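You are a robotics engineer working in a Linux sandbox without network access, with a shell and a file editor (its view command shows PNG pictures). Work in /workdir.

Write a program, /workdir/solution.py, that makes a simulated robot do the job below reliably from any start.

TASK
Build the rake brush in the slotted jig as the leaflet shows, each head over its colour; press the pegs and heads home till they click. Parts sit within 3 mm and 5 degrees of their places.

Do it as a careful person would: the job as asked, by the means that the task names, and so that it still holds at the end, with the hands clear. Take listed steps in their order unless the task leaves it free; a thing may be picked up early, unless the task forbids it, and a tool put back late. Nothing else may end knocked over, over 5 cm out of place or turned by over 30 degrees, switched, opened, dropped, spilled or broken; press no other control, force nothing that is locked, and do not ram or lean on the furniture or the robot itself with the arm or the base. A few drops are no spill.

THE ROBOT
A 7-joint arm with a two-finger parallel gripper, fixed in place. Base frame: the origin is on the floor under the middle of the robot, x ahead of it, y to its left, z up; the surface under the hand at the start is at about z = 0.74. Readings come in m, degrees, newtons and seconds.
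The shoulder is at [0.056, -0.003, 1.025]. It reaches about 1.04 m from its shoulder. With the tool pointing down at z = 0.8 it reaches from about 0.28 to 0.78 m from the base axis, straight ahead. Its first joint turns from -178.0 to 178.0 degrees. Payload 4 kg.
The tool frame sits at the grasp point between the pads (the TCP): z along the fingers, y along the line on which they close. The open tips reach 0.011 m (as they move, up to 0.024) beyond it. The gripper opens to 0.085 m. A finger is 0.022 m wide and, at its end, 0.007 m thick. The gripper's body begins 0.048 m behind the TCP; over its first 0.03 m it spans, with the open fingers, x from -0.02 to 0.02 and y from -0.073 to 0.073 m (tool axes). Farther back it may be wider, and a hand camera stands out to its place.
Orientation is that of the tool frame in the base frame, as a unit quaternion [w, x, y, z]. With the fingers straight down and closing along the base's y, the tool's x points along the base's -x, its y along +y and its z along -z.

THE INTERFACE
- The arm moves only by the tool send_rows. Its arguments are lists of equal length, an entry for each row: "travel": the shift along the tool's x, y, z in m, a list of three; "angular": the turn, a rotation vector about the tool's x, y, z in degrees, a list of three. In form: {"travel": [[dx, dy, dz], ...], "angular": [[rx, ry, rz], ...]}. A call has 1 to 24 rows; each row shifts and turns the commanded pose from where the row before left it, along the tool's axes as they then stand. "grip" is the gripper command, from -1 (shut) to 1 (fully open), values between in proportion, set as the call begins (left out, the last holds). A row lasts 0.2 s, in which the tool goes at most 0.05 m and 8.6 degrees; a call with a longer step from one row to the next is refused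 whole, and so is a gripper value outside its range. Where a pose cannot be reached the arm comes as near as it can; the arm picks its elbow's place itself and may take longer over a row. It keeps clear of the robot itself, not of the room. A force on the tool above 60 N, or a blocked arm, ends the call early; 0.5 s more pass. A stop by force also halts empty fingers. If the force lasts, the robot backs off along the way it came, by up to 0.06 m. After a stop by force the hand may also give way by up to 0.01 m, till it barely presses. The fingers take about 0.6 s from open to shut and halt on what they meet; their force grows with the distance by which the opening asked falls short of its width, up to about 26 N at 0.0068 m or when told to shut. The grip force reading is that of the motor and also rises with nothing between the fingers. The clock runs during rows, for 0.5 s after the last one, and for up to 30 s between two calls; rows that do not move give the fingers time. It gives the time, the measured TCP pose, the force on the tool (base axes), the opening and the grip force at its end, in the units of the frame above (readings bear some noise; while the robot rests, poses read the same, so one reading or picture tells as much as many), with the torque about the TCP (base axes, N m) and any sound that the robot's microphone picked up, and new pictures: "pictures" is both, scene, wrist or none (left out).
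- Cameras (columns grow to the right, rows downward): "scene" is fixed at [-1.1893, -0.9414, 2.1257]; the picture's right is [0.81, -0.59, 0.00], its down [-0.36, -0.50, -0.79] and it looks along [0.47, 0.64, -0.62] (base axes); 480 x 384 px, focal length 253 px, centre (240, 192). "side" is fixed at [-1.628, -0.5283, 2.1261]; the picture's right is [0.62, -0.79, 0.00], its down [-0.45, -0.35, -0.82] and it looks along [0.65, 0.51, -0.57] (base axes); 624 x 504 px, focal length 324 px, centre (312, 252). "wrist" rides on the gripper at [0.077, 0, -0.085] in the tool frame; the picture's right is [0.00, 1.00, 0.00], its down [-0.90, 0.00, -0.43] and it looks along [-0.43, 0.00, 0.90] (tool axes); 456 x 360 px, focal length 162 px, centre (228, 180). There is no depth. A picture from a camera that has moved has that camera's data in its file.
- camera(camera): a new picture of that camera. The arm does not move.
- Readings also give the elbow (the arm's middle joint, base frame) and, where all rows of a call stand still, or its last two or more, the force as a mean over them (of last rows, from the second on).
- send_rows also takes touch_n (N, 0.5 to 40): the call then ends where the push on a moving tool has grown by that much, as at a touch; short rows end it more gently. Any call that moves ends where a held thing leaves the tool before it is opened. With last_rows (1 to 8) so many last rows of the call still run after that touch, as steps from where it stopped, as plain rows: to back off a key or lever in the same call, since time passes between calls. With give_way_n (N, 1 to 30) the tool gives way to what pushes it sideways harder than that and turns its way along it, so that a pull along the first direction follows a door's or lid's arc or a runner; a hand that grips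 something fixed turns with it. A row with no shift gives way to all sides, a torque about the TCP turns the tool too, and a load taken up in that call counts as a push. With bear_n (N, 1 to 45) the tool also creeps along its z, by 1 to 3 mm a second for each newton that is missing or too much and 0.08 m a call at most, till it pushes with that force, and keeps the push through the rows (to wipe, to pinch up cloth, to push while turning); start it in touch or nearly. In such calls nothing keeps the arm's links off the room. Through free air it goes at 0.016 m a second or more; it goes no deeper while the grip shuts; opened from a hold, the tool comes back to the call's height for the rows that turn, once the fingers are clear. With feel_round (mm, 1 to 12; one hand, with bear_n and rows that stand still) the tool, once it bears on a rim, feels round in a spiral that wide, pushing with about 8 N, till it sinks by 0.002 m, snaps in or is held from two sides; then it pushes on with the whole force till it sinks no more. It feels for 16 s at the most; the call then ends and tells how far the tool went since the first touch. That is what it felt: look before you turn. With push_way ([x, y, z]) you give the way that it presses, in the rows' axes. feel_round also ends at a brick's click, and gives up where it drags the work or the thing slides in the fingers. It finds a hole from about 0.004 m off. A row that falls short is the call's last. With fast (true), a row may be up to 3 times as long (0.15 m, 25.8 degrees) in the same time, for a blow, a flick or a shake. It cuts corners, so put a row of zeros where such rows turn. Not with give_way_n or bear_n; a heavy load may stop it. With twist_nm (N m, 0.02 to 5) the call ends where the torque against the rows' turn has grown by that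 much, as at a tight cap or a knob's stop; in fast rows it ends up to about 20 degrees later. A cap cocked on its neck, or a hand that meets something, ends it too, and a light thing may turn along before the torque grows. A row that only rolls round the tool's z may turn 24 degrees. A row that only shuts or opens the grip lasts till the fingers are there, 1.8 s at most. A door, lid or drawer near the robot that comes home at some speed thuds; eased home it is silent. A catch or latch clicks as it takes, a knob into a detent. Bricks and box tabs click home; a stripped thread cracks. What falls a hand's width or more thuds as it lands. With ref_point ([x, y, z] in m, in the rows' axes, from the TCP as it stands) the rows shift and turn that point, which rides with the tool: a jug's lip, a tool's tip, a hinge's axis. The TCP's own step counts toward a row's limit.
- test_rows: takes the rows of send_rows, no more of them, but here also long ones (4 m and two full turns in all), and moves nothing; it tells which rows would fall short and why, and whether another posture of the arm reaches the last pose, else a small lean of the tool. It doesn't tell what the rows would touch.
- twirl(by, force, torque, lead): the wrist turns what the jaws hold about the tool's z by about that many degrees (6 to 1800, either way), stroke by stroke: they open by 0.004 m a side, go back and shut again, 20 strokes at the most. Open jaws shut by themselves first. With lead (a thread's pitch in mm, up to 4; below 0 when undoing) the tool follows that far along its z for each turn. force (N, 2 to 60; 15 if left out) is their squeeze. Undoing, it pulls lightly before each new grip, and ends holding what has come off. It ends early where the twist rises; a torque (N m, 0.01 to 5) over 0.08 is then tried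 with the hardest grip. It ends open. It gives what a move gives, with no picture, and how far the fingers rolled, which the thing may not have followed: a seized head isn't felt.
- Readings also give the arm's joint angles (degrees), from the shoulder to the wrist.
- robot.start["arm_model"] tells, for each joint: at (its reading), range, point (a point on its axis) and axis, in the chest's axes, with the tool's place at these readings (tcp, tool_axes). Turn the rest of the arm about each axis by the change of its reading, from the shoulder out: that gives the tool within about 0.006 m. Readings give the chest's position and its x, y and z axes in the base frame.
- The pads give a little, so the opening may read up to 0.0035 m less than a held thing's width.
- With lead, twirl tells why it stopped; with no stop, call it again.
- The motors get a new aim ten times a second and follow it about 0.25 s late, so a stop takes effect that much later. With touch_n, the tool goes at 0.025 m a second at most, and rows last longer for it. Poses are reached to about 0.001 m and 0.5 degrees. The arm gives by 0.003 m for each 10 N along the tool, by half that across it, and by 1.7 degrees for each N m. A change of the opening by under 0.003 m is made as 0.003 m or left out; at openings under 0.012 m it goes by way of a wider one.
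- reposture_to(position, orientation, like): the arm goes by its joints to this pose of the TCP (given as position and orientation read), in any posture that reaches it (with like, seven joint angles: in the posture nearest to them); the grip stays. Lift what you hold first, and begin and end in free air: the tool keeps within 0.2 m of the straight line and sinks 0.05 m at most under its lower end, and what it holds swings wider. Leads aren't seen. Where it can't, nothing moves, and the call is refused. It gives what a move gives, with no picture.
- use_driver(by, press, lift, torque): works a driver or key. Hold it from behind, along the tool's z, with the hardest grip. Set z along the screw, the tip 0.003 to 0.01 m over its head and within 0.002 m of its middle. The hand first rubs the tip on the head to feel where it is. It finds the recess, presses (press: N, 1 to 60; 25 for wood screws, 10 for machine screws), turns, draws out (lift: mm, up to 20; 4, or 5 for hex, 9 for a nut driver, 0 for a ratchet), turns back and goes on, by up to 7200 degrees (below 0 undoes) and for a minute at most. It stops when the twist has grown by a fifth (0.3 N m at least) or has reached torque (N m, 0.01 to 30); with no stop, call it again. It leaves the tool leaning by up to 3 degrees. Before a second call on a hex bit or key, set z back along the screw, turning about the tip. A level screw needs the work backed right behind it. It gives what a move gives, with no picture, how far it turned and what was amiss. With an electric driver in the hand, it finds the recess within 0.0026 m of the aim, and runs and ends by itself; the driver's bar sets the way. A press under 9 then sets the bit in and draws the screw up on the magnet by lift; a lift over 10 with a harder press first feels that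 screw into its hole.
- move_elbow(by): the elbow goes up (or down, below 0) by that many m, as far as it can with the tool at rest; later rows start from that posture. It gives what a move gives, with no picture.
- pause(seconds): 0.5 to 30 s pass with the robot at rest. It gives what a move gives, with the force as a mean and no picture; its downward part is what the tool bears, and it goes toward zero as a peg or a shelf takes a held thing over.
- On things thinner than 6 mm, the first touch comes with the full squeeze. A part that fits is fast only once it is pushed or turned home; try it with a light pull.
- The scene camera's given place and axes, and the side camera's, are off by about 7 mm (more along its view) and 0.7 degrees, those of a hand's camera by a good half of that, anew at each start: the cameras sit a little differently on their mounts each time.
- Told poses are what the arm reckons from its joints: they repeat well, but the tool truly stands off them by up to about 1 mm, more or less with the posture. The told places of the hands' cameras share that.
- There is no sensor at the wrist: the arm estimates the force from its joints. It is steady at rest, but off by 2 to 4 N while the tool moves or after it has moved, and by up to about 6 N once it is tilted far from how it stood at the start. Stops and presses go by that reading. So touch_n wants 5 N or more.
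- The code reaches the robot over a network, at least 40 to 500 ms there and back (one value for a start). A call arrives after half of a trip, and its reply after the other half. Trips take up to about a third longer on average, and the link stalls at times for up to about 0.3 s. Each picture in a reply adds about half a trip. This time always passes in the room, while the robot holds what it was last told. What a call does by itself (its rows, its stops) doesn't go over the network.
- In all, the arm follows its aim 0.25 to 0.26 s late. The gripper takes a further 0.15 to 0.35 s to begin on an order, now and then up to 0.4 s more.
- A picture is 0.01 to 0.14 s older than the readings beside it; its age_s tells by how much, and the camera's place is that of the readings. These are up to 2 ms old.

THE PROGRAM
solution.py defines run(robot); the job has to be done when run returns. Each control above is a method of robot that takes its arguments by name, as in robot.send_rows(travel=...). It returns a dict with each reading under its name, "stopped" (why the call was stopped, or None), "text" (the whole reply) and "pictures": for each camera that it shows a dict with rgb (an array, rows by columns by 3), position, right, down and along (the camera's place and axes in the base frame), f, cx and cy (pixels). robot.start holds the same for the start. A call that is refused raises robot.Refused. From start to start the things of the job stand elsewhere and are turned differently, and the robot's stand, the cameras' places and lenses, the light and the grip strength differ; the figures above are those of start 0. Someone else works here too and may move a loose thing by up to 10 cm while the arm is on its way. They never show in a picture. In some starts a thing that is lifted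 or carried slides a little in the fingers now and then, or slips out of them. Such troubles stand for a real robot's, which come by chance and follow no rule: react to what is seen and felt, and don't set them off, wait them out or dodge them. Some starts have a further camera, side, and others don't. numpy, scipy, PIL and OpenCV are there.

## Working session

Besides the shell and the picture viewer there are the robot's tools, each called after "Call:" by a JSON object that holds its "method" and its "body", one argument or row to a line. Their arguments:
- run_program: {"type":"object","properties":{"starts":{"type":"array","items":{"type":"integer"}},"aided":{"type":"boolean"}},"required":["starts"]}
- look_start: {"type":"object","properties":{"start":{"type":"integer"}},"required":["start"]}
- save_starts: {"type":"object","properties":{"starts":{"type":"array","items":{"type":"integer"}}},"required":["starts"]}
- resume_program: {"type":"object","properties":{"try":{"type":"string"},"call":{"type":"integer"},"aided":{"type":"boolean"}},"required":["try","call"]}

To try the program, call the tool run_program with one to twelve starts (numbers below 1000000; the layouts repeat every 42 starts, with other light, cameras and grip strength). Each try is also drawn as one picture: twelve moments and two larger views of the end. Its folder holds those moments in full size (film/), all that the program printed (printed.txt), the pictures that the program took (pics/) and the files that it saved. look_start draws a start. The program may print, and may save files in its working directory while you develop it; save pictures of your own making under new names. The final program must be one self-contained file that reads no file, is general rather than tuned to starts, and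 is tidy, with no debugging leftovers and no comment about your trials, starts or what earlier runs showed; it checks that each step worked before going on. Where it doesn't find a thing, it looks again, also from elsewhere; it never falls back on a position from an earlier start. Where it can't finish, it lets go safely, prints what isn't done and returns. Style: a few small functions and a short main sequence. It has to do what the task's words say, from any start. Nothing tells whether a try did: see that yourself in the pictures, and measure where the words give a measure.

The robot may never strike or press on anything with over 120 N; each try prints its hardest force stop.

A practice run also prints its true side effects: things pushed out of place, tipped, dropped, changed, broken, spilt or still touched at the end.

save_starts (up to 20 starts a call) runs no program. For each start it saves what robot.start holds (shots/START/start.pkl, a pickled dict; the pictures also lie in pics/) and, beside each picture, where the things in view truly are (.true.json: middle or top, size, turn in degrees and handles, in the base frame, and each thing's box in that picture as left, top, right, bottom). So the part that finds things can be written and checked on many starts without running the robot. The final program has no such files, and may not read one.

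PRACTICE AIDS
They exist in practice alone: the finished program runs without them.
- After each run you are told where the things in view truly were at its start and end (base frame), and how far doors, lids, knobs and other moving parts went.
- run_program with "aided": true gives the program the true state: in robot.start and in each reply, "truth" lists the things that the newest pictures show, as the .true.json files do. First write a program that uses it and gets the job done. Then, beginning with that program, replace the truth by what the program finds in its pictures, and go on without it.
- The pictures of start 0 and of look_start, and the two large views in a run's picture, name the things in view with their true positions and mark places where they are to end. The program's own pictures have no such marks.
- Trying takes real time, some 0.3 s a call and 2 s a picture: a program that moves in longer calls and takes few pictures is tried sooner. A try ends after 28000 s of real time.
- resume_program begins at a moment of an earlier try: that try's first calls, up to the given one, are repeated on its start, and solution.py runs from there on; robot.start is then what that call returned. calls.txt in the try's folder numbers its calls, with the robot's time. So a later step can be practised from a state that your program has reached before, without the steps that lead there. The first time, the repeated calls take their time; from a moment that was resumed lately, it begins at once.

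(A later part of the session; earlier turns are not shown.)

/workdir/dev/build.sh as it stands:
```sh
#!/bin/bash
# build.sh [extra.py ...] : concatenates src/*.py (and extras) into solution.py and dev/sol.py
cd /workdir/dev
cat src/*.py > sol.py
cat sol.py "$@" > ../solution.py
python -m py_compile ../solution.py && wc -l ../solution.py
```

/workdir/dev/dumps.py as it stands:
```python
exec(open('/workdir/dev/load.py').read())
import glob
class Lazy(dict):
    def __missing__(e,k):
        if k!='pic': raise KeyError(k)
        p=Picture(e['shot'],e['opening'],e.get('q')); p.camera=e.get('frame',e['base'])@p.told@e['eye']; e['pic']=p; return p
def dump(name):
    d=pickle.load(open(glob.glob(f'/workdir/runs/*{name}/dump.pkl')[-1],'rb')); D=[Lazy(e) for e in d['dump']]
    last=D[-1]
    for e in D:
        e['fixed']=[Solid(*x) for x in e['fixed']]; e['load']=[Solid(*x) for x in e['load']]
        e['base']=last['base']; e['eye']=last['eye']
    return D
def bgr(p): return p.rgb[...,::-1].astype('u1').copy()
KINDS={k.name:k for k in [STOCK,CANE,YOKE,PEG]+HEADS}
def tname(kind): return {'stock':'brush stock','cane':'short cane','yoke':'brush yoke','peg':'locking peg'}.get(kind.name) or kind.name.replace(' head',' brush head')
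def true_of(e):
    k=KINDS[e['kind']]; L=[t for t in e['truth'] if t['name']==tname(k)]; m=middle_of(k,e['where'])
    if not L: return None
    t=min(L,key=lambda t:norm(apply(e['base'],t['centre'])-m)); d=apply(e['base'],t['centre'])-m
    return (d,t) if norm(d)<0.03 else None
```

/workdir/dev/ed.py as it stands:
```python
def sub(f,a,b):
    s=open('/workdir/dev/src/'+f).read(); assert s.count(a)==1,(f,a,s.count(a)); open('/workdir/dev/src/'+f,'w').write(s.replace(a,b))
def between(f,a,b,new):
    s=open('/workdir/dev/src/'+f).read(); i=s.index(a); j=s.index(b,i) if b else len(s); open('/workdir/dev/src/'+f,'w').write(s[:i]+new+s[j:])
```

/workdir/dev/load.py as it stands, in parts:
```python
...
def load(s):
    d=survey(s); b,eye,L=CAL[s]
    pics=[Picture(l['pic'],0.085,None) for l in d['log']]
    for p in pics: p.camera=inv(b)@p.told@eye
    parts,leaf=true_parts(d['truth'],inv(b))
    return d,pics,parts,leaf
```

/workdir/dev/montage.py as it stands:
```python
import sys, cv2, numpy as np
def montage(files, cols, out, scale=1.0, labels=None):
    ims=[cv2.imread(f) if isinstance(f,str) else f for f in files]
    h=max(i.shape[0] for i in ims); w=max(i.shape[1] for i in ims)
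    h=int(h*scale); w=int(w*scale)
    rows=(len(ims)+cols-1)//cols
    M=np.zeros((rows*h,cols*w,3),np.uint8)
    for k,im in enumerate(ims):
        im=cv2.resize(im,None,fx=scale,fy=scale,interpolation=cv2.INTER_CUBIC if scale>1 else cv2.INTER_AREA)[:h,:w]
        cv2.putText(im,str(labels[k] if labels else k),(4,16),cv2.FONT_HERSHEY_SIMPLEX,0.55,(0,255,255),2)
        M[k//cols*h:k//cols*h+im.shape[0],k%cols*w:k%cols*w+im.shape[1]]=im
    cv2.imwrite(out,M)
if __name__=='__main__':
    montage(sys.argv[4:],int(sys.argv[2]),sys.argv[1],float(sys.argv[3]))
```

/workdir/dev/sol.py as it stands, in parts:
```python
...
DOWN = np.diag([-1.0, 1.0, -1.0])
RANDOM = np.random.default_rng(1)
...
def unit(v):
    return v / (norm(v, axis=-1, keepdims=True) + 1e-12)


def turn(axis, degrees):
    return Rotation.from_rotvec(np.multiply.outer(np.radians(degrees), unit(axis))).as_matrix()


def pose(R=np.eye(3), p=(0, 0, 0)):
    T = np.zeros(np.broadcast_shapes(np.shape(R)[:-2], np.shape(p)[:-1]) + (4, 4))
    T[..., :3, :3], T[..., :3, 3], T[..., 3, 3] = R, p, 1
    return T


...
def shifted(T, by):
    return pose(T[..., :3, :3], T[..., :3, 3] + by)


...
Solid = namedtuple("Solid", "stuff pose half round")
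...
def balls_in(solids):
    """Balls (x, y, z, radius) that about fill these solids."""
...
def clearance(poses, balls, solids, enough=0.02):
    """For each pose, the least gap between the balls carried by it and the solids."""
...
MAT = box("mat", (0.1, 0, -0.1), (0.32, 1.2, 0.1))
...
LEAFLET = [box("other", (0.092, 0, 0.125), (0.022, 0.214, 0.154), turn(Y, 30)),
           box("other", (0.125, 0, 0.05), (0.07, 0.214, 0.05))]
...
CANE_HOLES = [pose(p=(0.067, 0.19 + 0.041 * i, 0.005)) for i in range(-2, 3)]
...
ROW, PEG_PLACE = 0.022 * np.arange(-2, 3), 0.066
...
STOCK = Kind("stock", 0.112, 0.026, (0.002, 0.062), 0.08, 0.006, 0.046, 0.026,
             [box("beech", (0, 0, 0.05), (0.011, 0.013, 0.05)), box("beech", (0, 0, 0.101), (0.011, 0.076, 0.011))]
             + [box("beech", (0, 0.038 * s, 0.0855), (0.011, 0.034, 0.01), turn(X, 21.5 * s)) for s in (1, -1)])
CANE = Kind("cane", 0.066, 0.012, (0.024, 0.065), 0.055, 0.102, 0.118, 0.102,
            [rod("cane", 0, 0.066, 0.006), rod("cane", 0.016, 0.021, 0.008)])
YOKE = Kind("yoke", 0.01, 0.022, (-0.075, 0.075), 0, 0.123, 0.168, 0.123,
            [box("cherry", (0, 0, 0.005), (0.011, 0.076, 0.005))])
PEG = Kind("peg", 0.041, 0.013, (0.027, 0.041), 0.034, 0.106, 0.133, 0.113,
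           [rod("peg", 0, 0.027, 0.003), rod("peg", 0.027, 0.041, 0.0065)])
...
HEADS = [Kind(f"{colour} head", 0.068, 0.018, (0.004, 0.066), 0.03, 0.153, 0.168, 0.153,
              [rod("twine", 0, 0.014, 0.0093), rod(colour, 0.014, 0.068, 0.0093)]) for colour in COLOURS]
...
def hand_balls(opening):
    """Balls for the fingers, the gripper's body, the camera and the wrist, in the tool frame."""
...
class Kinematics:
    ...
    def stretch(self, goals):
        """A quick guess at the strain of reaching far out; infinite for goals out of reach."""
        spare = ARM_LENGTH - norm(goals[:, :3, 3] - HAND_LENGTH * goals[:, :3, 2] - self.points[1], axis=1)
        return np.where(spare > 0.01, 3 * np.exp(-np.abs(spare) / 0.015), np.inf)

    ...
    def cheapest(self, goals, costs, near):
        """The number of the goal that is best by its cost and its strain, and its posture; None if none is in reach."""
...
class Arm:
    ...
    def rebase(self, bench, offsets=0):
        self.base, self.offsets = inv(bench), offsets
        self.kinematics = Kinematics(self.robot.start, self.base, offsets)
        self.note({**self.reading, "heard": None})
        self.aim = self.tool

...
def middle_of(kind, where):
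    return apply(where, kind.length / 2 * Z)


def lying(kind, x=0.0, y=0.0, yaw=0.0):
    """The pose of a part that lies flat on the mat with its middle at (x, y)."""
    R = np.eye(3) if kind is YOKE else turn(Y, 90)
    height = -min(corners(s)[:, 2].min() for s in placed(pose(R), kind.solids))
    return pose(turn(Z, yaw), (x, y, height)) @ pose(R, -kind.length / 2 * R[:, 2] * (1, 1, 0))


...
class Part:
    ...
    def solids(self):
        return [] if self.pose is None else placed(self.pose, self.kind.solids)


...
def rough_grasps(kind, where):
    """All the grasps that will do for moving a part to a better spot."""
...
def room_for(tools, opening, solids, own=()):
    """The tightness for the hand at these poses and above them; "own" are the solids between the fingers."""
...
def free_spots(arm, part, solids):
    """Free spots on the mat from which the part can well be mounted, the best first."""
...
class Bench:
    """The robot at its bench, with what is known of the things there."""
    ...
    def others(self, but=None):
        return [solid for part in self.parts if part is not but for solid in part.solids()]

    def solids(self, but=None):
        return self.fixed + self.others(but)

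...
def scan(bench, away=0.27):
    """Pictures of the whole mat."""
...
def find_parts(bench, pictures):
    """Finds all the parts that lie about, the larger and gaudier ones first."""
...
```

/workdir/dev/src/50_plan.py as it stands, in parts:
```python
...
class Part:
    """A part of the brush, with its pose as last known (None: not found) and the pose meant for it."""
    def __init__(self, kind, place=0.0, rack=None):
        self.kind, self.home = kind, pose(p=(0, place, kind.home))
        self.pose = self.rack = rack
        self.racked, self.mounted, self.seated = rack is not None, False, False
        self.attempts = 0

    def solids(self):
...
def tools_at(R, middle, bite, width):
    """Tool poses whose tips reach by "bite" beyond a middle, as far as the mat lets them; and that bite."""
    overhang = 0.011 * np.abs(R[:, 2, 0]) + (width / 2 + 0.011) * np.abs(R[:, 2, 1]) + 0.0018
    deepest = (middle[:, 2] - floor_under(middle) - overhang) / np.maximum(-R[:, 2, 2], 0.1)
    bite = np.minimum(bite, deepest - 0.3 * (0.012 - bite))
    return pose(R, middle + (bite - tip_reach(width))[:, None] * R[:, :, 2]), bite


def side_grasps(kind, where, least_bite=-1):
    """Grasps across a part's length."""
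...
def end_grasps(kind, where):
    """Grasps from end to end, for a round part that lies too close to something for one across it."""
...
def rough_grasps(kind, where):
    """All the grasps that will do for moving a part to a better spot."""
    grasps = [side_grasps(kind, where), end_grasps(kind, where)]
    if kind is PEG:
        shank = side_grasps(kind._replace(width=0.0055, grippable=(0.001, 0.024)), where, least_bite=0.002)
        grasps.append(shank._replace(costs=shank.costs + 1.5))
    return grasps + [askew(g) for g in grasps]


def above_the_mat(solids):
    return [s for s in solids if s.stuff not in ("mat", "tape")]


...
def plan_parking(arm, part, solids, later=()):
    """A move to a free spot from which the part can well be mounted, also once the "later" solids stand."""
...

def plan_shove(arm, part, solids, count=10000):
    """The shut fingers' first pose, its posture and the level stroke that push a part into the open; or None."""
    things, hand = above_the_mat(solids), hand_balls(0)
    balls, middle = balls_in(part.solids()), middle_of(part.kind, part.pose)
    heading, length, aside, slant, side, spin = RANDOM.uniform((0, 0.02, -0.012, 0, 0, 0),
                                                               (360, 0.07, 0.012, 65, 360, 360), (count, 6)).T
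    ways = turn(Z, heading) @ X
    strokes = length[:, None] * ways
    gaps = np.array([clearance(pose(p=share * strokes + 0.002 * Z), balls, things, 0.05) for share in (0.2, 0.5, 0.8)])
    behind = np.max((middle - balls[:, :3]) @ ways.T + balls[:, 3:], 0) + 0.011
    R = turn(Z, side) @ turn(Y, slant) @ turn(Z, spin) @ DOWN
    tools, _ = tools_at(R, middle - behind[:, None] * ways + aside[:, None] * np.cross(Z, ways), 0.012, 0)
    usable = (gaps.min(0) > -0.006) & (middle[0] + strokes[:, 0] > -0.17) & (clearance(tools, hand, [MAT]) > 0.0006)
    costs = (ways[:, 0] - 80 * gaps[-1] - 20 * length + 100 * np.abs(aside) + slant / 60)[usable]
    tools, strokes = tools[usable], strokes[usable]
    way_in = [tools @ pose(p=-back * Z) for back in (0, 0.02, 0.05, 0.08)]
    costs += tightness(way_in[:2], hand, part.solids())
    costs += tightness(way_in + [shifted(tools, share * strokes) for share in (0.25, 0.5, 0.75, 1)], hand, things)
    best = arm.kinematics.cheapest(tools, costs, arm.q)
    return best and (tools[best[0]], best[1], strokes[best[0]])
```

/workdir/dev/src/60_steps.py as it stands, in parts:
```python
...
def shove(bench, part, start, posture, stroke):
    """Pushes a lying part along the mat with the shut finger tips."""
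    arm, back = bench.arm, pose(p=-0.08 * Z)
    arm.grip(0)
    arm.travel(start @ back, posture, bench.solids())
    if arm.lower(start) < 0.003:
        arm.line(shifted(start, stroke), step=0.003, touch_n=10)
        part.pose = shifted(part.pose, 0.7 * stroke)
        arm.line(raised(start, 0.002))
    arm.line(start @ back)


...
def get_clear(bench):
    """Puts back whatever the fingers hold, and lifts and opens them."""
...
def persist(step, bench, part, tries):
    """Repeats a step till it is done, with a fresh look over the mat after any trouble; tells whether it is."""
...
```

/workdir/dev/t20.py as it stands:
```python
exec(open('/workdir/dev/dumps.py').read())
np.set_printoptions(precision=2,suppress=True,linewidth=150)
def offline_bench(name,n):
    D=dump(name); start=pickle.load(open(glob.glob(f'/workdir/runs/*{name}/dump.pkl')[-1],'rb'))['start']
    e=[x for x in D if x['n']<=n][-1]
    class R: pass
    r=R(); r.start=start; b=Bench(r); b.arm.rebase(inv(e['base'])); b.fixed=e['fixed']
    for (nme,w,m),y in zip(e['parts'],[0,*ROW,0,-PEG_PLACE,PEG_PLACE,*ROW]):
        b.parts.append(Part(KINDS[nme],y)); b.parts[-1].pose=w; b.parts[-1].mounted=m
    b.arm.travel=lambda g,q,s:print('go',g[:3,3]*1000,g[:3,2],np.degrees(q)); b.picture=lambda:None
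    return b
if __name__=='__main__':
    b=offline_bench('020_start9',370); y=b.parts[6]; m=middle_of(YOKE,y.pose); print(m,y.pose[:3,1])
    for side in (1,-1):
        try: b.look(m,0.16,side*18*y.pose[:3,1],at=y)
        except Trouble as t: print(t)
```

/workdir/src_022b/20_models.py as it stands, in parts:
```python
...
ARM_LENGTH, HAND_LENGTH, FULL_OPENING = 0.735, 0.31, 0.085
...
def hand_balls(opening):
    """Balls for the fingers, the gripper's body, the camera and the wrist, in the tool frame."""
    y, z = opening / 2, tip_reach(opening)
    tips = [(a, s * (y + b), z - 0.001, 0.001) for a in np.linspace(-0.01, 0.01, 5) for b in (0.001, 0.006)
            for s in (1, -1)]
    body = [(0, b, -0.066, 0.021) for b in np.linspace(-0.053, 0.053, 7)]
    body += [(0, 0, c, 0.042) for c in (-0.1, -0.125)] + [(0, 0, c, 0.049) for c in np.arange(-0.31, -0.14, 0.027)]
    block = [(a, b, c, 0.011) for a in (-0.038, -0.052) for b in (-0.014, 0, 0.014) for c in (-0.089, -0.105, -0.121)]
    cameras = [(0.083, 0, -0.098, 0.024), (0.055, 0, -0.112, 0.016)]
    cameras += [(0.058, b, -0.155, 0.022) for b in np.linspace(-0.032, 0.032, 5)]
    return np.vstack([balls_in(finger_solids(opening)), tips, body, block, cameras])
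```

```bash
cd /workdir; grep -v "repo\|send  " runs/025_start20/log.txt | cut -c1-170 | sed -n '1,200p' | awk '/left the tool/{f=1} f' | head -75; grep -n -B6 "left the tool" runs/025_start20/log.txt | cut -c1-150 | head -12
```

```text
!! mount the arm was stopped: the held thing left the tool; the commanded pose is now the measured one
   #200 t373 send {'grip': 1.0} [34.4, 60.8, 205.9] w85.1 [0.8, -0.4, -2.4]  
    fit hemp head 0.67 [-163.0, -17.0, 9.0]
  find hemp head 0.67 [-163.0, -17.0, 9.0] 2.7s
    fit heather head 0.65 [-124.0, -91.0, 16.0]
  find heather head 0.65 [-124.0, -91.0, 16.0] 2.1s
    fit rush head 0.63 [100.0, -276.0, 9.0]
  find rush head 0.63 [100.0, -276.0, 9.0] 2.0s
    fit pine head 0.65 [69.0, -241.0, 16.0]
  find pine head 0.65 [69.0, -241.0, 16.0] 2.4s
    fit flax head 0.64 [-11.0, -288.0, 16.0]
  find flax head 0.64 [-11.0, -288.0, 16.0] 2.1s
    fit cane 0.43 [89.0, 36.0, 8.0]
    fit cane 0.43 [89.0, 36.0, 8.0]
    fit cane 0.45 [89.0, 35.0, 8.0]
  find cane 0.45 [89.0, 35.0, 8.0] 2.6s
    fit yoke 0.62 [-136.0, -84.0, 5.0]
  find yoke 0.62 [-136.0, -84.0, 5.0] 1.4s
    fit peg 0.71 [-119.0, 89.0, 6.0]
  find peg 0.71 [-119.0, 89.0, 6.0] 1.4s
    fit peg 0.39 [41.0, 302.0, 6.0]
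    fit peg 0.35 [39.0, 302.0, 7.0]
    fit peg 0.16 [34.0, -0.0, 11.0]
  find peg 0.39 [41.0, 302.0, 6.0] 1.6s
== mount cane
    fit cane 0.6 [88.0, 36.0, 8.0]
  located cane [88.0, 36.0, 8.0] true-est [-0.3, -0.4, -1.0] tilt 93/90 1.7s
== make room for cane
  plan_parking False 5.5s
!! make_room the fingers can't get at the cane
   #230 t467 send {'grip': 1.0} [51.8, 33.9, 171.4] w85.1 [0.3, -0.1, 0.5]  
    fit hemp head 0.68 [-163.0, -17.0, 9.0]
  find hemp head 0.68 [-163.0, -17.0, 9.0] 2.3s
    fit heather head 0.66 [-124.0, -91.0, 17.0]
  find heather head 0.66 [-124.0, -91.0, 17.0] 1.7s
    fit rush head 0.62 [100.0, -276.0, 9.0]
  find rush head 0.62 [100.0, -276.0, 9.0] 1.7s
    fit pine head 0.67 [69.0, -241.0, 16.0]
  find pine head 0.67 [69.0, -241.0, 16.0] 2.0s
    fit flax head 0.62 [-11.0, -289.0, 15.0]
  find flax head 0.62 [-11.0, -289.0, 15.0] 1.7s
    fit cane 0.41 [89.0, 36.0, 8.0]
    fit cane 0.41 [89.0, 36.0, 8.0]
    fit cane 0.42 [89.0, 35.0, 8.0]
  find cane 0.42 [89.0, 35.0, 8.0] 2.3s
    fit yoke 0.63 [-136.0, -84.0, 5.0]
  find yoke 0.63 [-136.0, -84.0, 5.0] 1.3s
    fit peg 0.7 [-119.0, 89.0, 6.0]
  find peg 0.7 [-119.0, 89.0, 6.0] 1.5s
    fit peg 0.4 [41.0, 302.0, 7.0]
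    fit peg 0.42 [40.0, 302.0, 7.0]
    fit peg -0.07 [28.0, 3.0, 6.0]
  find peg 0.42 [40.0, 302.0, 7.0] 2.3s
== mount cane
    fit cane 0.61 [88.0, 36.0, 8.0]
  located cane [88.0, 36.0, 8.0] true-est [-0.3, -0.3, -1.0] tilt 93/90 2.3s
== make room for cane
  plan_parking False 8.0s
!! make_room the fingers can't get at the cane
   #260 t558 send {'grip': 1.0} [51.0, 33.4, 171.6] w85.1 [0.8, 0.9, 0.4]  
    fit hemp head 0.67 [-163.0, -17.0, 9.0]
  find hemp head 0.67 [-163.0, -17.0, 9.0] 2.7s
    fit heather head 0.64 [-124.0, -92.0, 17.0]
  find heather head 0.64 [-124.0, -92.0, 17.0] 2.0s
    fit rush head 0.64 [100.0, -276.0, 9.0]
  find rush head 0.64 [100.0, -276.0, 9.0] 1.9s
    fit pine head 0.66 [69.0, -241.0, 16.0]
  find pine head 0.66 [69.0, -241.0, 16.0] 2.5s
    fit flax head 0.63 [-11.0, -288.0, 16.0]
  find flax head 0.63 [-11.0, -288.0, 16.0] 2.2s
    fit cane 0.42 [89.0, 36.0, 8.0]
    fit cane 0.42 [89.0, 36.0, 8.0]
    fit cane 0.44 [89.0, 35.0, 8.0]
  find cane 0.44 [89.0, 35.0, 8.0] 2.4s
    fit yoke 0.63 [-136.0, -84.0, 5.0]
251-   #193 t362 repo  [66.7, 190.2, 108.8] w29.3 [-1.2, -0.0, 0.3]  
252-   #194 t364 send {'touch_n': 7} [66.7, 189.9, 73.6] w29.3 [0.4, -0.7, 1.9]  
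253-   #195 t365 send {'grip': -1.0} [66.7, 189.9, 73.7] w12.2 [0.3, -0.6, 2.1]  
254-   #196 t366 send  [67.3, 189.8, 109.6] w12.2 [0.1, 0.3, 0.4]  
255-   #197 t368 send  [67.3, 190.1, 108.8] w12.2 [0.6, 0.5, 0.2]  
256-   held cane true-est [-0.3, 0.6, -0.9] tilt 0/0
257:   #198 t370 repo  [34.8, 53.9, 178.7] w0.0 [0.1, -3.4, 2.6] the held thing left the tool; the commanded pose is now the measured one 
258:!! mount the arm was stopped: the held thing left the tool; the commanded pose is now the measured one
```

View /workdir/runs/025_start20/film.png

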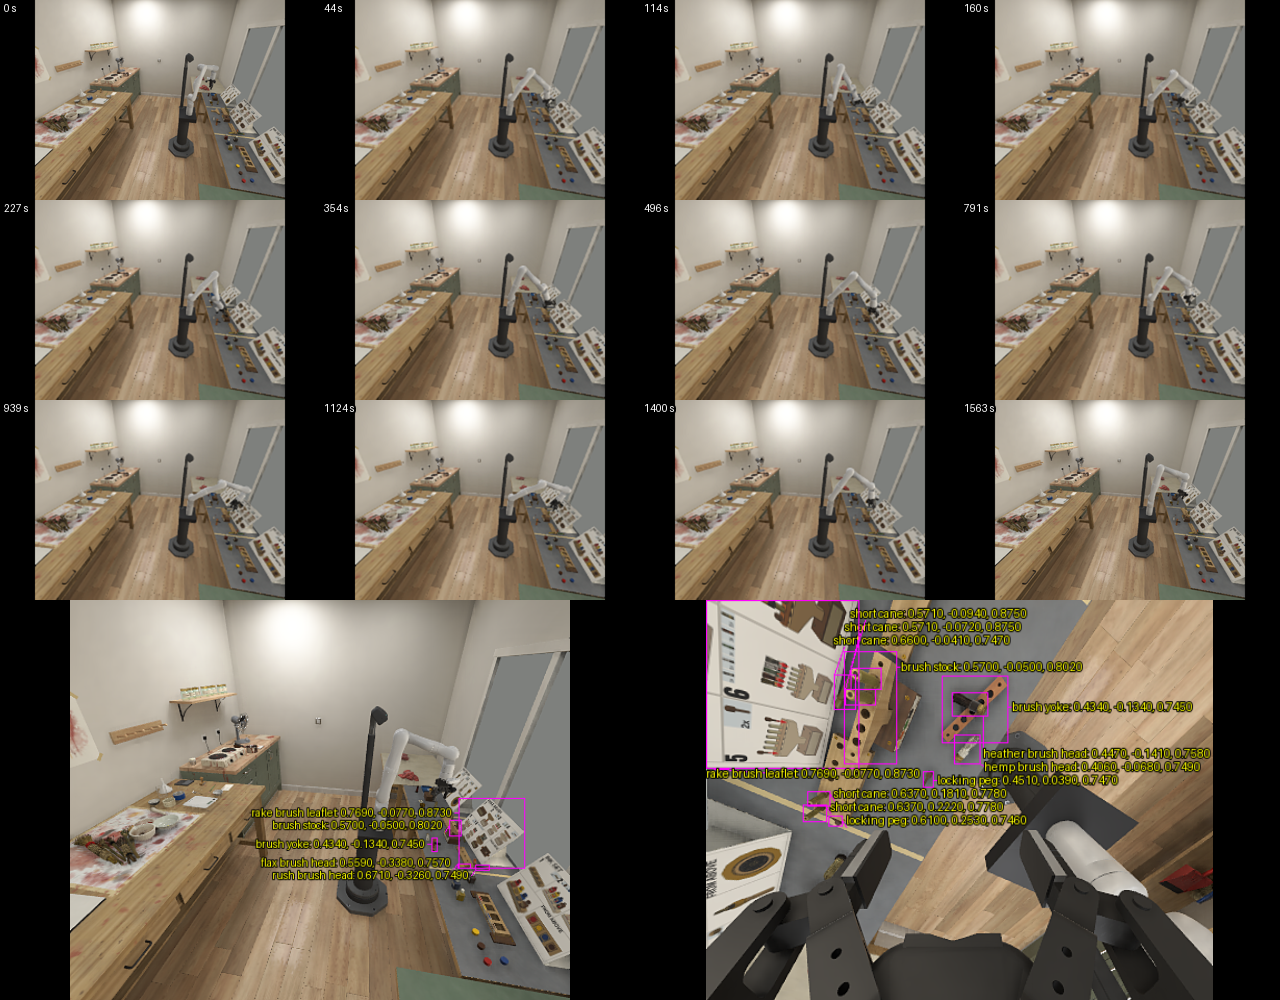

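```bash
cd /workdir; grep -n "located cane\|leaflet\|plan_park\|touch_n.: 10" runs/025_start20/log.txt | cut -c1-170 | sed -n 1,40p; grep -n -A22 "plan_parking False" runs/025_start21/log.txt | grep -v repo | cut -c1-170 | head -40; grep -n -B8 "plan_parking False" runs/025_start21/log.txt | grep "located\|room"
```

```text
43:leaflet [99.0, -28.0, 0.0]
78:  plan_parking True 1.7s
313:  located cane [88.0, 36.0, 8.0] true-est [-0.3, -0.4, -1.0] tilt 93/90 1.7s
315:  plan_parking False 5.5s
371:  located cane [88.0, 36.0, 8.0] true-est [-0.3, -0.3, -1.0] tilt 93/90 2.3s
373:  plan_parking False 8.0s
429:  located cane [88.0, 36.0, 8.0] true-est [-0.2, -0.5, -1.0] tilt 93/90 2.3s
431:  plan_parking False 8.4s
487:  located cane [88.0, 36.0, 8.0] true-est [-0.2, -0.3, -1.0] tilt 93/90 2.3s
489:  plan_parking False 7.8s
544:  located cane [88.0, 36.0, 8.0] true-est [-0.3, -0.3, -1.0] tilt 93/90 2.2s
546:  plan_parking False 8.1s
602:  located cane [88.0, 36.0, 8.0] true-est [-0.3, -0.3, -1.0] tilt 93/90 2.2s
604:  plan_parking False 7.4s
660:  located cane [88.0, 36.0, 8.0] true-est [-0.3, -0.3, -1.0] tilt 93/90 2.1s
662:  plan_parking False 7.5s
717:  located cane [88.0, 36.0, 8.0] true-est [-0.2, -0.4, -1.0] tilt 93/90 2.3s
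719:  plan_parking False 8.5s
775:  located cane [88.0, 36.0, 8.0] true-est [-0.2, -0.4, -1.0] tilt 93/90 2.4s
777:  plan_parking False 7.9s
833:  located cane [88.0, 36.0, 8.0] true-est [-0.3, -0.3, -1.0] tilt 93/90 2.1s
835:  plan_parking False 6.7s
840:   #501 t1324 send {'touch_n': 10} [75.8, 38.5, 30.1] w0.0 [-1.5, 1.7, 1.8]  
858:  located cane [91.0, 24.0, 8.0] true-est [-0.2, 0.5, -1.0] tilt 93/90 2.1s
860:  plan_parking False 6.4s
916:  located cane [91.0, 24.0, 8.0] true-est [-0.2, 0.0, -1.0] tilt 93/90 1.9s
918:  plan_parking False 7.0s
974:  located cane [92.0, 25.0, 8.0] true-est [-0.5, -0.1, -1.0] tilt 93/90 1.9s
976:  plan_parking False 5.3s
980:   #580 t1555 send {'touch_n': 10} [79.1, 56.2, 30.6] w0.0 [1.2, 0.5, -1.3]  
673:  plan_parking False 10.0s
674-   #524 t887 send {'grip': -1.0} [-109.0, 57.4, 80.5] w0.0 [-0.5, 2.0, 0.1]  
676-   #526 t892 send {'touch_n': 7} [-55.0, 100.3, 75.7] w0.0 [-0.1, 1.0, 0.7]  
677-   #527 t897 send {'touch_n': 10} [-86.7, 156.1, 75.3] w0.0 [0.3, 0.8, 0.3]  
678-   #528 t899 send  [-55.0, 99.8, 76.9] w0.0 [-1.0, 1.9, 0.3]  
679-   #529 t900 send  [-79.1, 141.9, 140.0] w0.0 [0.2, 1.8, 0.1]  
680-   #530 t901 send  [-79.2, 141.0, 169.5] w0.0 [-1.8, 0.5, -0.1]  
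681-   #531 t903 send {'grip': 1.0} [-79.4, 141.2, 169.3] w85.3 [-1.6, 0.6, -0.0]  
682-== mount peg
684-   #533 t908 send  [-104.8, 44.6, 114.4] w85.3 [0.4, 0.4, -0.9]  
686-   #535 t912 send  [-104.5, 70.3, 90.6] w85.3 [0.5, 0.3, 0.1]  
687-    fit peg -0.89 [-58.0, 112.0, 6.0]
688-    fit peg 0.74 [-33.0, 75.0, 7.0]
689-  find peg 0.74 [-33.0, 75.0, 7.0] 0.6s
692-   #538 t919 send  [-94.2, 40.6, 126.4] w85.3 [0.3, -0.7, 0.7]  
695-   #541 t925 send  [-109.2, 57.8, 80.6] w85.3 [-0.7, 0.8, 0.6]  
671-  located peg [-32.0, 75.0, 6.0] true-est [-0.4, 0.7, 0.4] tilt 89/82 2.7s
672-== make room for peg
```

```bash
cd /workdir/dev; cat > t31.py <<'EOF'
exec(open('/workdir/dev/t20.py').read().split("if __name__")[0])
D=dump('025_start20'); E=[e for e in D if 220<e['n']<230]
from montage import montage
cv2.imwrite('/tmp/a.png',np.hstack([cv2.resize(bgr(e['pic']),None,fx=1.5,fy=1.5) for e in E[-2:]]))
b=offline_bench('025_start20',232); part=b.parts[3]; print(part.pose, b.fixed[-2].pose[:3,3])
for g in rough_grasps(part.kind,part.pose):
    if not len(g.costs): print('none'); continue
    s=b.solids(part); r=room_for(g.tools,g.width,s); r2=room_for(g.tools,g.width+0.006,s,part.solids())
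    print(len(g.costs),np.isfinite(r).sum(),np.isfinite(r+r2).sum(), np.isfinite(room_for(g.tools,g.width,b.fixed)).sum(), np.isfinite(room_for(g.tools,g.width,b.others(part))).sum())
print([ (s[:3,3]*1000).round() for s in islice(free_spots(b.arm,part,b.solids(part)),3)])
EOF
timeout 300 python t31.py
```

```text
[[ 0.    1.   -0.03  0.09]
 [-0.   -0.03 -1.    0.07]
 [-1.    0.    0.    0.01]
 [ 0.    0.    0.    1.  ]] [ 0.19 -0.03  0.12]
1302 0 0 0 1114
228 0 0 5 102
8000 0 0 4 4732
8000 0 0 38 3649
[array([-153.,  180.,    8.]), array([-120.,  177.,    8.]), array([-153.,  210.,    8.])]
```

View /tmp/a.png

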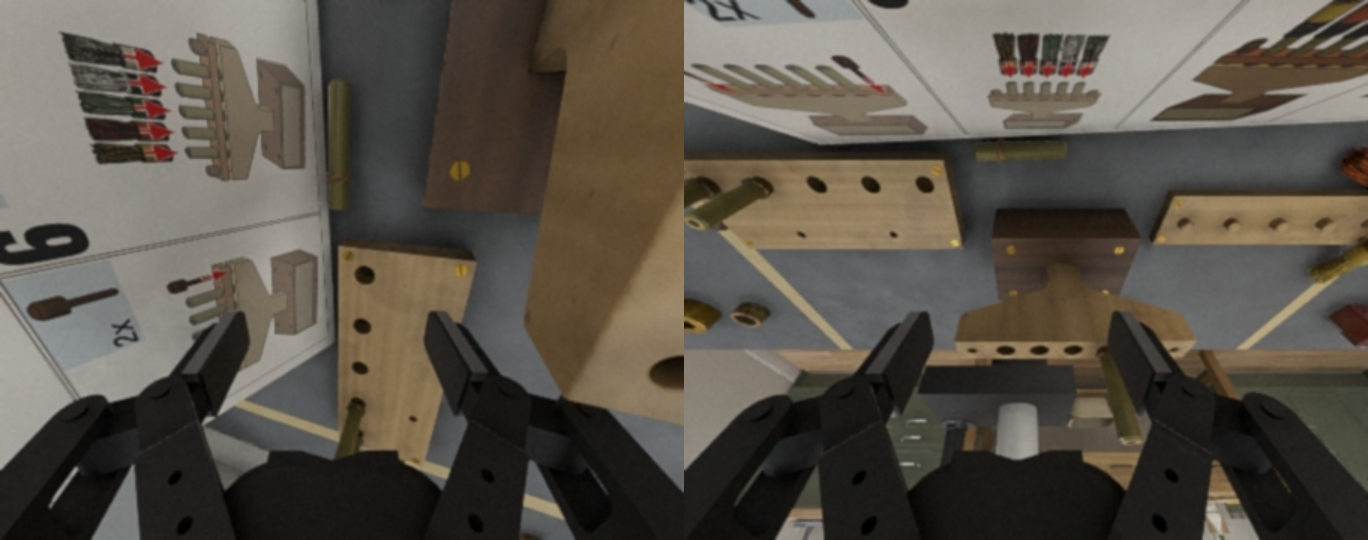

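```bash
cd /workdir/dev; cat > /tmp/e7.py <<'EOF'
exec(open('/workdir/dev/ed.py').read())
between('50_plan.py','def plan_shove',None,'''def rate_shoves(arm, part, solids, heading, length, aside, lean_x, lean_y, spin):
    """For these strokes of the shut fingers: their first poses, shifts, costs, and the room that they lack."""
    things, hand = above_the_mat(solids), hand_balls(0)
    balls, middle = balls_in(part.solids()), middle_of(part.kind, part.pose)
    ways, lean = turn(Z, heading) @ X, np.c_[lean_x, lean_y, 0 * spin]
    strokes = length[:, None] * ways
    behind = np.max((middle - balls[:, :3]) @ ways.T + balls[:, 3:], 0) + 0.013
    R = turn(lean, norm(lean, axis=1)) @ turn(Z, spin) @ DOWN
    tools, _ = tools_at(R, middle - behind[:, None] * ways + aside[:, None] * np.cross(Z, ways), 0.012, 0)
    way_in = [tools @ pose(p=-back * Z) for back in (0, 0.02, 0.05, 0.08)]
    way_on = [shifted(tools, share * strokes) for share in (0.25, 0.5, 0.75, 1)]
    room = [clearance(pose(p=share * strokes + 0.002 * Z), balls, things, 0.04) for share in (0.2, 0.45, 0.7, 0.9)]
    gaps = [clearance(poses, hand, things, 0.003) for poses in way_in + way_on]
    gaps += [clearance(tools, hand, [MAT] + part.solids()), np.min(room, 0) + 0.005, middle[0] + strokes[:, 0] + 0.17]
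    costs = (ways[:, 0] - 60 * room[-1] - 10 * length - 30 * norm(middle + strokes, axis=1) + 150 * np.abs(aside)
             + norm(lean, axis=1) / 60 + np.minimum(arm.kinematics.stretch(tools), 9))
    return tools, strokes, costs, np.maximum(0.001 - np.array(gaps), 0).sum(0)


def plan_shove(arm, part, solids):
    """The shut fingers' first pose, its posture and the level stroke that push a part into the open; or None."""
    low, high = np.array([(-180, 0.025, -0.008, -55, -55, -180), (540, 0.11, 0.008, 55, 55, 540)])
    guesses, found = RANDOM.uniform(low, high, (2500, 6)), []
    for spread in (0.06, 0.05, 0.04, 0.03, 0.02, 0.01):
        tools, strokes, costs, lack = rate_shoves(arm, part, solids, *guesses.T)
        found += [(tools, strokes, np.where(lack > 0, np.inf, costs))]
        best = guesses[np.argsort(costs + 700 * lack)[:60]]
        scatter = RANDOM.normal(0, spread, (12, 60, 6)) * (300, 0.2, 0.05, 200, 200, 400)
        guesses = np.vstack([best, np.clip(best + scatter, low, high).reshape(-1, 6)])
    tools, strokes, costs = map(np.concatenate, zip(*found))
    best = arm.kinematics.cheapest(tools, costs, arm.q)
    return best and (tools[best[0]], best[1], strokes[best[0]])
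''')
sub('50_plan.py','''    grasps = [side_grasps(kind, where), end_grasps(kind, where)]
''','''    grasps = [side_grasps(kind._replace(grippable=(0.001, 0.065)) if kind is CANE else kind, where), end_grasps(kind, where)]
''')
sub('60_steps.py','''part.pose = shifted(part.pose, 0.7 * stroke)''','''part.pose = shifted(part.pose, 0.8 * (arm.tool - start)[:3, 3] * (1, 1, 0))''')
EOF
python /tmp/e7.py; ./build.sh debug.py
cat > t32.py <<'EOF'
# gutter cases: shove until parkable
exec(open('/workdir/dev/t20.py').read().split("if __name__")[0])
import sys
name=sys.argv[1]; b=offline_bench(name,9999); foot=b.fixed[-2].pose@inv(LEAFLET[0].pose)
for k,y in eval(sys.argv[2]):
    part=b.parts[k]
    for i,p in enumerate(b.parts): p.pose=p.home if i<k else None; p.mounted=i<k; p.racked=False
    r=part.kind.width/2+0.002
    part.pose=foot@lying(part.kind,-r-0.001,y/1000-foot[1,3],90); out=[]; t=time.time()
    for n in range(4):
        out.append(str((middle_of(part.kind,part.pose)[:2]*1000).round()))
        if plan_parking(b.arm,part,b.solids(part)): out.append('PARK'); break
        s=plan_shove(b.arm,part,b.solids(part))
        if s: part.pose=shifted(part.pose,0.85*s[2]); out.append('z%s'%s[0][:3,2].round(1))
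    print(part.kind.name,*out,'%.0fs'%(time.time()-t),flush=True)
EOF
timeout 550 python t32.py 025_start20 "[(3,36),(3,0),(3,-50),(5,45),(8,50),(8,0),(12,40),(12,-20),(12,-150),(8,-150)]"
```

```text
1496 ../solution.pyTraceback (most recent call last):
  File "/workdir/dev/t32.py", line 13, in <module>
    s=plan_shove(b.arm,part,b.solids(part))
  File "<string>", line 994, in plan_shove
  File "<string>", line 977, in rate_shoves
  File "<string>", line 36, in turn
  File "scipy/spatial/transform/_rotation.pyx", line 1280, in scipy.spatial.transform._rotation.Rotation.from_rotvec
ValueError: Expected `rot_vec` to have shape (3,) or (N, 3), got (2500, 2500, 3)
```

```bash
cd /workdir/dev; python - <<'EOF'
exec(open('/workdir/dev/ed.py').read())
sub('50_plan.py','turn(lean, norm(lean, axis=1))','Rotation.from_rotvec(np.radians(lean)).as_matrix()')
EOF
./build.sh debug.py; timeout 550 python t32.py 025_start20 "[(3,36),(3,0),(3,-50),(5,45),(8,50),(8,0),(12,40),(12,-20),(12,-150),(8,-150)]"
```

```text
1496 ../solution.py
cane [88. 36.] [88. 36.] [88. 36.] z[ 0.   0.2 -1. ] [90. 57.] z[ 0.1 -0.7 -0.7] 54s
cane [89. -0.] z[ 0.2 -0.6 -0.7] [ 92. -31.] z[ 0.4  0.6 -0.7] [91. -8.] z[ 0.3  0.6 -0.7] [90. 14.] z[ 0.2 -0.6 -0.8] 67s
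cane [ 91. -50.] z[ 0.3  0.3 -0.9] [ 90. -28.] z[ 0.3  0.5 -0.8] [91. -0.] z[ 0.2  0.8 -0.6] [88. 45.] z[ 0.1 -0.1 -1. ] 57s
cane [88. 45.] z[ 0. -0. -1.] [90. 18.] z[ 0.3 -0.5 -0.8] [91. -3.] z[ 0.2  0.8 -0.6] [90. 27.] z[ 0.3  0.8 -0.5] 66s
peg [87. 50.] z[ 0.1 -0.5 -0.9] [91. 84.] z[ 0.3 -0.4 -0.9] [93. 63.] z[ 0.1 -0.5 -0.9] [94.  1.] z[ 0.3  0.8 -0.5] 101s
peg [89. -0.] z[ 0.2  0.7 -0.7] [91. 24.] z[ 0.2 -0.7 -0.7] [89. 57.] z[ 0.2 -0.5 -0.8] [92. 87.] z[ 0.1 -0.1 -1. ] 114s
```

```bash
cd /workdir/dev; python - <<'EOF'
exec(open('/workdir/dev/ed.py').read())
sub('20_models.py','''    body = [(0, b, -0.066, 0.021) for b in np.linspace(-0.053, 0.053, 7)]
''','''    shut = 1 - opening / FULL_OPENING
    knuckle = (0.062 - 0.007 * shut ** 2, 0.024 * shut - 0.087)
    links = np.vstack([np.linspace(knuckle, (y + 0.0255, z - 0.051), 6), np.linspace(knuckle, (0.03, -0.083), 4)[1:]])
    body = [(a, s * b, c, 0.0085) for b, c in links for a in (-0.007, 0.007) for s in (1, -1)]
    body += [(0, b * (0.014 + y / 2), -0.068, 0.022) for b in (-1, -0.4, 0.4, 1)]
''')
EOF
./build.sh debug.py; timeout 570 python t32.py 025_start20 "[(3,36),(3,0),(3,-50),(5,45),(8,50),(8,0),(12,40),(12,-20),(12,-150),(8,-150)]"
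```

```text
1500 ../solution.py
cane [88. 36.] [88. 36.] [88. 36.] z[ 0.1 -0.7 -0.7] [89. 57.] z[ 0.1  0.1 -1. ] 79s
cane [89. -0.] z[ 0.1 -0.5 -0.9] [ 89. -43.] z[ 0.1  0.1 -1. ] [  84. -135.] PARK 40s
cane [ 91. -50.] z[ 0.1  0.3 -0.9] [  95. -132.] PARK 27s
cane [88. 45.] z[-0.   0.2 -1. ] [ 88. -49.] z[ 0.1  0.  -1. ] [ 87. -89.] PARK 68s
peg [87. 50.] z[ 0.2 -0.6 -0.8] [89. 86.] z[ 0.1 -0.1 -1. ] [94. -7.] z[ 0.1  0.5 -0.9] [93. 38.] z[ 0.1 -0.3 -0.9] 105s
peg [89. -0.] z[ 0.1 -0.  -1. ] [ 92. -94.] PARK 34s
pine head [85. 40.] z[-0.   0.3 -0.9] [90. 61.] z[ 0.  -0.1 -1. ] [ 86. -33.] z[ 0.2  0.7 -0.6] [80. 29.] z[ 0.  -0.3 -1. ] 126s
```

```bash
cd /workdir/dev; python - <<'EOF'
exec(open('/workdir/dev/ed.py').read())
between('50_plan.py','def rate_shoves',None,'''def rate_shoves(arm, part, solids, heading, length, aside, gap, lean_x, lean_y, spin):
    """For these strokes of the shut fingers: their first poses, their shifts and their costs."""
    things, hand = above_the_mat(solids), hand_balls(0)
    balls, middle = balls_in(part.solids()), middle_of(part.kind, part.pose)
    ways, lean = turn(Z, heading) @ X, np.c_[lean_x, lean_y, 0 * spin]
    strokes = length[:, None] * ways
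    behind = np.max((middle - balls[:, :3]) @ ways.T + balls[:, 3:], 0) + gap
    R = Rotation.from_rotvec(np.radians(lean)).as_matrix() @ turn(Z, spin) @ DOWN
    tools, _ = tools_at(R, middle - behind[:, None] * ways + aside[:, None] * np.cross(Z, ways), 0.012, 0)
    way_in = [tools @ pose(p=-back * Z) for back in (0, 0.02, 0.05, 0.08)]
    way_on = [shifted(tools, share * strokes) for share in (0.25, 0.5, 0.75, 1)]
    room = [clearance(pose(p=share * strokes + 0.002 * Z), balls, things, 0.04) for share in (0.2, 0.45, 0.7, 0.9)]
    gaps = [clearance(poses, hand, things, 0.002) for poses in way_in + way_on]
    gaps += [clearance(tools, hand, [MAT] + part.solids()) + 0.001, np.min(room, 0) + 0.005, middle[0] + strokes[:, 0] + 0.17]
    lack = np.maximum(0.002 - np.array(gaps), 0)
    costs = (ways[:, 0] - ways @ part.drift - 60 * room[-1] - 25 * length - 20 * norm(middle + strokes, axis=1)
             + 150 * np.abs(aside) + norm(lean, axis=1) / 60 + np.minimum(arm.kinematics.stretch(tools), 9)
             + 300 * (lack.max(0) + lack.mean(0)))
    return tools, strokes, costs, lack.max(0) < 0.003


def plan_shove(arm, part, solids):
    """The shut fingers' first pose, its posture and the level stroke that push a part into the open; or None."""
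    low, high = np.array([(-180, 0.025, -0.008, 0.008, -55, -55, -180), (540, 0.12, 0.008, 0.016, 55, 55, 540)])
    guesses, found = RANDOM.uniform(low, high, (2500, 7)), []
    for spread in (0.07, 0.06, 0.05, 0.04, 0.03, 0.02, 0.01):
        tools, strokes, costs, free = rate_shoves(arm, part, solids, *guesses.T)
        found += [(tools, strokes, np.where(free, costs, np.inf))]
        best = guesses[np.argsort(costs)[:60]]
        scatter = RANDOM.normal(0, spread, (12, 60, 7)) * (300, 0.4, 0.05, 0.04, 200, 200, 400)
        guesses = np.vstack([best, np.clip(best + scatter, low, high).reshape(-1, 7)])
    tools, strokes, costs = map(np.concatenate, zip(*found))
    best = arm.kinematics.cheapest(tools, costs, arm.q)
    return best and (tools[best[0]], best[1], strokes[best[0]])
''')
sub('50_plan.py','''        self.attempts = 0
''','''        self.attempts, self.drift = 0, 0 * X
''')
sub('60_steps.py','''        part.pose = shifted(part.pose, 0.8 * (arm.tool - start)[:3, 3] * (1, 1, 0))
''','''        part.pose, part.drift = shifted(part.pose, 0.8 * (arm.tool - start)[:3, 3] * (1, 1, 0)), unit(stroke)
''')
s=open('t32.py').read().replace("0.85*s[2]);","0.85*s[2]); part.drift=unit(s[2]);").replace("out=[];","out=[]; part.drift=0*X;"); open('t32.py','w').write(s)
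EOF
cat > mkresume.py <<'EOF'
# mkresume.py run call -> resume.py (restores the bench state; append after debug.py)
import sys,pickle,glob,base64
d=pickle.load(open(glob.glob(f'/workdir/runs/*{sys.argv[1]}/dump.pkl')[-1],'rb'))['dump']; e=[x for x in d if x['n']<=int(sys.argv[2])][-1]
st={k:e.get(k,0) for k in ('base','offsets','eye','fixed','parts')}
open('/workdir/dev/resume.py','w').write('''
import base64
def _run(robot):
    st=pickle.loads(base64.b64decode(%r)); bench=Bench(robot); bench.arm.rebase(inv(st['base']),st['offsets']); bench.eye=st['eye']
    bench.fixed=[Solid(*x) for x in st['fixed']]; K={k.name:k for k in [STOCK,CANE,YOKE,PEG]+HEADS}
    for i,((n,w,m),y) in enumerate(zip(st['parts'],[0,*ROW,0,-PEG_PLACE,PEG_PLACE,*ROW])):
        p=Part(K[n],y,CANE_HOLES[i-1] if n=='cane' else None); p.pose=w; p.mounted=p.seated=m
        p.racked=p.rack is not None and w is not None and np.allclose(w,p.rack); bench.parts.append(p)
    get_clear(bench); find_parts(bench,scan(bench))
    todo=[p for p in bench.parts if not p.seated][:%d]
    print([persist(mount,bench,p,14) for p in todo])
'''%(base64.b64encode(pickle.dumps(st)),int(sys.argv[3])))
EOF
timeout 100 python mkresume.py 025_start20 232 1; ./build.sh debug.py resume.py; timeout 450 python t32.py 025_start20 "[(3,36),(8,50),(12,40),(12,-20),(12,-150),(8,-150)]"; sed -n 196,202p ../runs/025_start20/calls.txt | cut -c1-100
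```

```text
1513 ../solution.py
cane [88. 36.] z[ 0.   0.2 -1. ] [ 89. -66.] z[ 0.2  0.6 -0.8] [  86. -168.] PARK 47s
peg [87. 50.] z[ 0.2 -0.7 -0.7] [89. 80.] z[ 0.1 -0.1 -1. ] [ 90. 101.] z[ 0.7 -0.7 -0.3] [89. -1.] z[ 0.1 -0.2 -1. ] 90s
pine head [85. 40.] z[ 0.1 -0.6 -0.8] [88. 61.] z[ 0.1 -0.3 -0.9] [ 87. -16.] z[ 0.1  0.1 -1. ] [  80. -118.] PARK 91s
pine head [ 87. -20.] z[ 0.  -0.2 -1. ] [  85. -122.] PARK 31s
pine head [  90. -150.] PARK 4s
peg [  93. -150.] PARK 6s
196 366.4 s send_rows
197 367.5 s send_rows
198 369.5 s reposture_to
199 370.7 s send_rows
200 372.6 s send_rows
201 376.7 s reposture_to
202 380.0 s reposture_to
```

Call:
{"method": "resume_program", "body": {
  "try": "025_start20",
  "call": 200,
  "aided": true
}}

```text
start 20: the program ran to its end; ended at 1788 s after 433 calls; force stops 0; side effects: none; picture: runs/026_start20/film.png
truly, at the start (base frame, m): brush stock middle [0.461, 0.13, 0.751], turned -88.0 degrees; brush yoke middle [0.434, -0.134, 0.745], turned 72.0 degrees; short cane middle [0.637, 0.222, 0.778], turned -90.0 degrees; short cane middle [0.637, 0.181, 0.778], turned -90.0 degrees; short cane middle [0.637, 0.14, 0.778], turned -90.0 degrees; flax brush head middle [0.559, -0.338, 0.757], turned -140.0 degrees; pine brush head middle [0.64, -0.291, 0.755], turned -37.0 degrees; rush brush head middle [0.671, -0.326, 0.749], turned -94.0 degrees; heather brush head middle [0.447, -0.141, 0.758], turned 45.0 degrees; hemp brush head middle [0.406, -0.068, 0.749], turned 78.0 degrees; locking peg middle [0.558, 0.129, 0.746], turned 111.0 degrees; locking peg middle [0.61, 0.253, 0.746], turned -26.0 degrees; twine bridle middle [0.46, 0.335, 0.749], turned -90.0 degrees; brass collar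 middle [0.46, 0.41, 0.751], turned -90.0 degrees; new tuft middle [0.56, 0.38, 0.777], turned -90.0 degrees; clamp ring middle [0.46, 0.49, 0.744], turned -90.0 degrees
truly, at the end (base frame, m): brush stock middle [0.57, -0.05, 0.802], turned -89.0 degrees; brush yoke middle [0.434, -0.134, 0.745], turned 72.0 degrees; short cane middle [0.669, -0.096, 0.747], turned -2.0 degrees; short cane middle [0.571, -0.072, 0.875], turned -90.0 degrees; short cane middle [0.571, -0.094, 0.875], turned -90.0 degrees; flax brush head middle [0.559, -0.338, 0.757], turned -140.0 degrees; pine brush head middle [0.64, -0.291, 0.755], turned -37.0 degrees; rush brush head middle [0.671, -0.326, 0.749], turned -94.0 degrees; heather brush head middle [0.447, -0.141, 0.758], turned 45.0 degrees; hemp brush head middle [0.406, -0.068, 0.749], turned 78.0 degrees; rake brush leaflet middle [0.774, -0.078, 0.873], turned -88.0 degrees; walnut ink bottle middle [0.56, -0.455, 0.775], turned -86.0 degrees; madder ink bottle middle [0.46, -0.44, 0.775], turned -95.0 degrees; woad ink bottle middle [0.46, -0.515, 0.775], turned -84.0 degrees
Trying again: the fingers can't get at the cane.
Trying again: the fingers can't get at the cane.
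Trying again: the fingers can't get at the cane.
Trying again: the fingers can't get at the cane.
Trying again: the fingers can't get at the cane.
Trying again: the fingers can't get at the cane.
Trying again: the fingers can't get at the cane.
Trying again: the fingers can't get at the cane.
Trying again: the fingers can't get at the cane.
Trying again: the fingers can't get at the cane.
Trying again: the fingers can't get at the cane.
Trying again: the fingers can't get at the cane.
[False]
calls 433 t 1788 mounted 3 clicks 0 parked SHOVE SHOVE cpu 593
```

```bash
cd /workdir; grep -A9 "located cane" runs/026_start20/log.txt | grep -v "repo\|fit\|find" | cut -c1-190 | head -40; cd dev; cat > /tmp/v.py <<'EOF'
exec(open('/workdir/dev/t20.py').read().split("if __name__")[0])
D=dump('026_start20'); print([e['n'] for e in D][:40])
EOF
timeout 200 python /tmp/v.py
```

```text
  located cane [88.0, 36.0, 8.0] true-est [-0.2, -0.3, -1.0] tilt 93/90 2.9s
== make room for cane
  plan_parking False 11.9s
   #32 t500 send {'grip': -1.0} [50.9, 33.1, 141.6] w0.0 [1.1, 0.4, 0.8]  
   #35 t509 send {'touch_n': 7} [82.1, 79.8, 42.5] w0.0 [-0.9, 1.4, 0.9] stopped in row 5: TOUCH; the commanded pose now lies on the row's line, as far along as th 
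   #36 t511 send  [76.3, 81.0, 106.6] w0.0 [0.5, -0.2, -0.7]  
   #37 t512 send  [76.1, 81.1, 137.0] w0.0 [0.0, 1.7, -2.2]  
   #38 t514 send {'grip': 1.0} [76.0, 81.3, 136.3] w85.1 [0.0, 1.2, -1.9]  
--
  located cane [88.0, 36.0, 8.0] true-est [-0.1, -0.3, -1.0] tilt 93/90 2.8s
== make room for cane
  plan_parking False 11.3s
   #49 t569 send {'grip': -1.0} [50.8, 36.1, 141.7] w0.0 [1.1, 1.1, 1.9]  
   #52 t579 send {'touch_n': 7} [82.7, 65.4, 32.1] w0.0 [-1.5, 0.4, 2.2] stopped in row 5: TOUCH; the commanded pose now lies on the row's line, as far along as th 
   #53 t584 send {'touch_n': 10} [86.5, -29.0, 30.5] w0.0 [-1.6, 0.2, -0.0] stopped in row 21: TOUCH; the commanded pose now lies on the row's line, as far along as t 
   #54 t586 send  [82.8, 66.1, 32.6] w0.0 [-0.8, 1.3, 0.8]  
   #55 t588 send  [80.0, 27.0, 100.5] w0.0 [-0.1, 0.4, 0.6]  
--
  located cane [99.0, -45.0, 8.0] true-est [-0.3, -0.4, -1.0] tilt 93/90 4.7s
== make room for cane
  plan_parking False 12.8s
!! make_room the fingers can't get at the cane
   #67 t643 send  [54.0, -40.1, 172.0] w84.7 [-0.7, 1.2, 1.1]  
   #68 t644 send {'grip': 1.0} [54.0, -40.1, 171.9] w84.7 [-0.6, 1.1, 1.1]  
--
  located cane [99.0, -45.0, 8.0] true-est [-0.3, -0.3, -1.0] tilt 93/90 3.9s
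== make room for cane
  plan_parking False 9.4s
!! make_room the fingers can't get at the cane
   #100 t763 send  [72.8, -113.3, 155.3] w84.7 [-0.3, 1.6, -0.9]  
   #101 t764 send {'grip': 1.0} [72.9, -113.7, 154.5] w84.7 [-0.4, 1.6, -0.7]  
--
  located cane [99.0, -46.0, 8.0] true-est [-0.2, -0.0, -1.0] tilt 93/90 2.4s
== make room for cane
  plan_parking False 5.5s
!! make_room the fingers can't get at the cane
   #134 t863 send  [72.7, -113.3, 155.3] w84.7 [-0.5, -0.7, -1.0]  
   #135 t864 send {'grip': 1.0} [72.8, -113.4, 154.9] w84.7 [-0.5, -0.8, -0.8]  
--
  located cane [99.0, -46.0, 8.0] true-est [0.0, 0.3, -1.0] tilt 93/90 2.5s
[6, 8, 10, 12, 14, 16, 21, 23, 27, 31, 43, 48, 61, 66, 73, 75, 78, 80, 82, 84, 89, 91, 97, 99, 107, 109, 112, 114, 116, 118, 123, 125, 131, 133, 141, 143, 145, 147, 149, 151]
```

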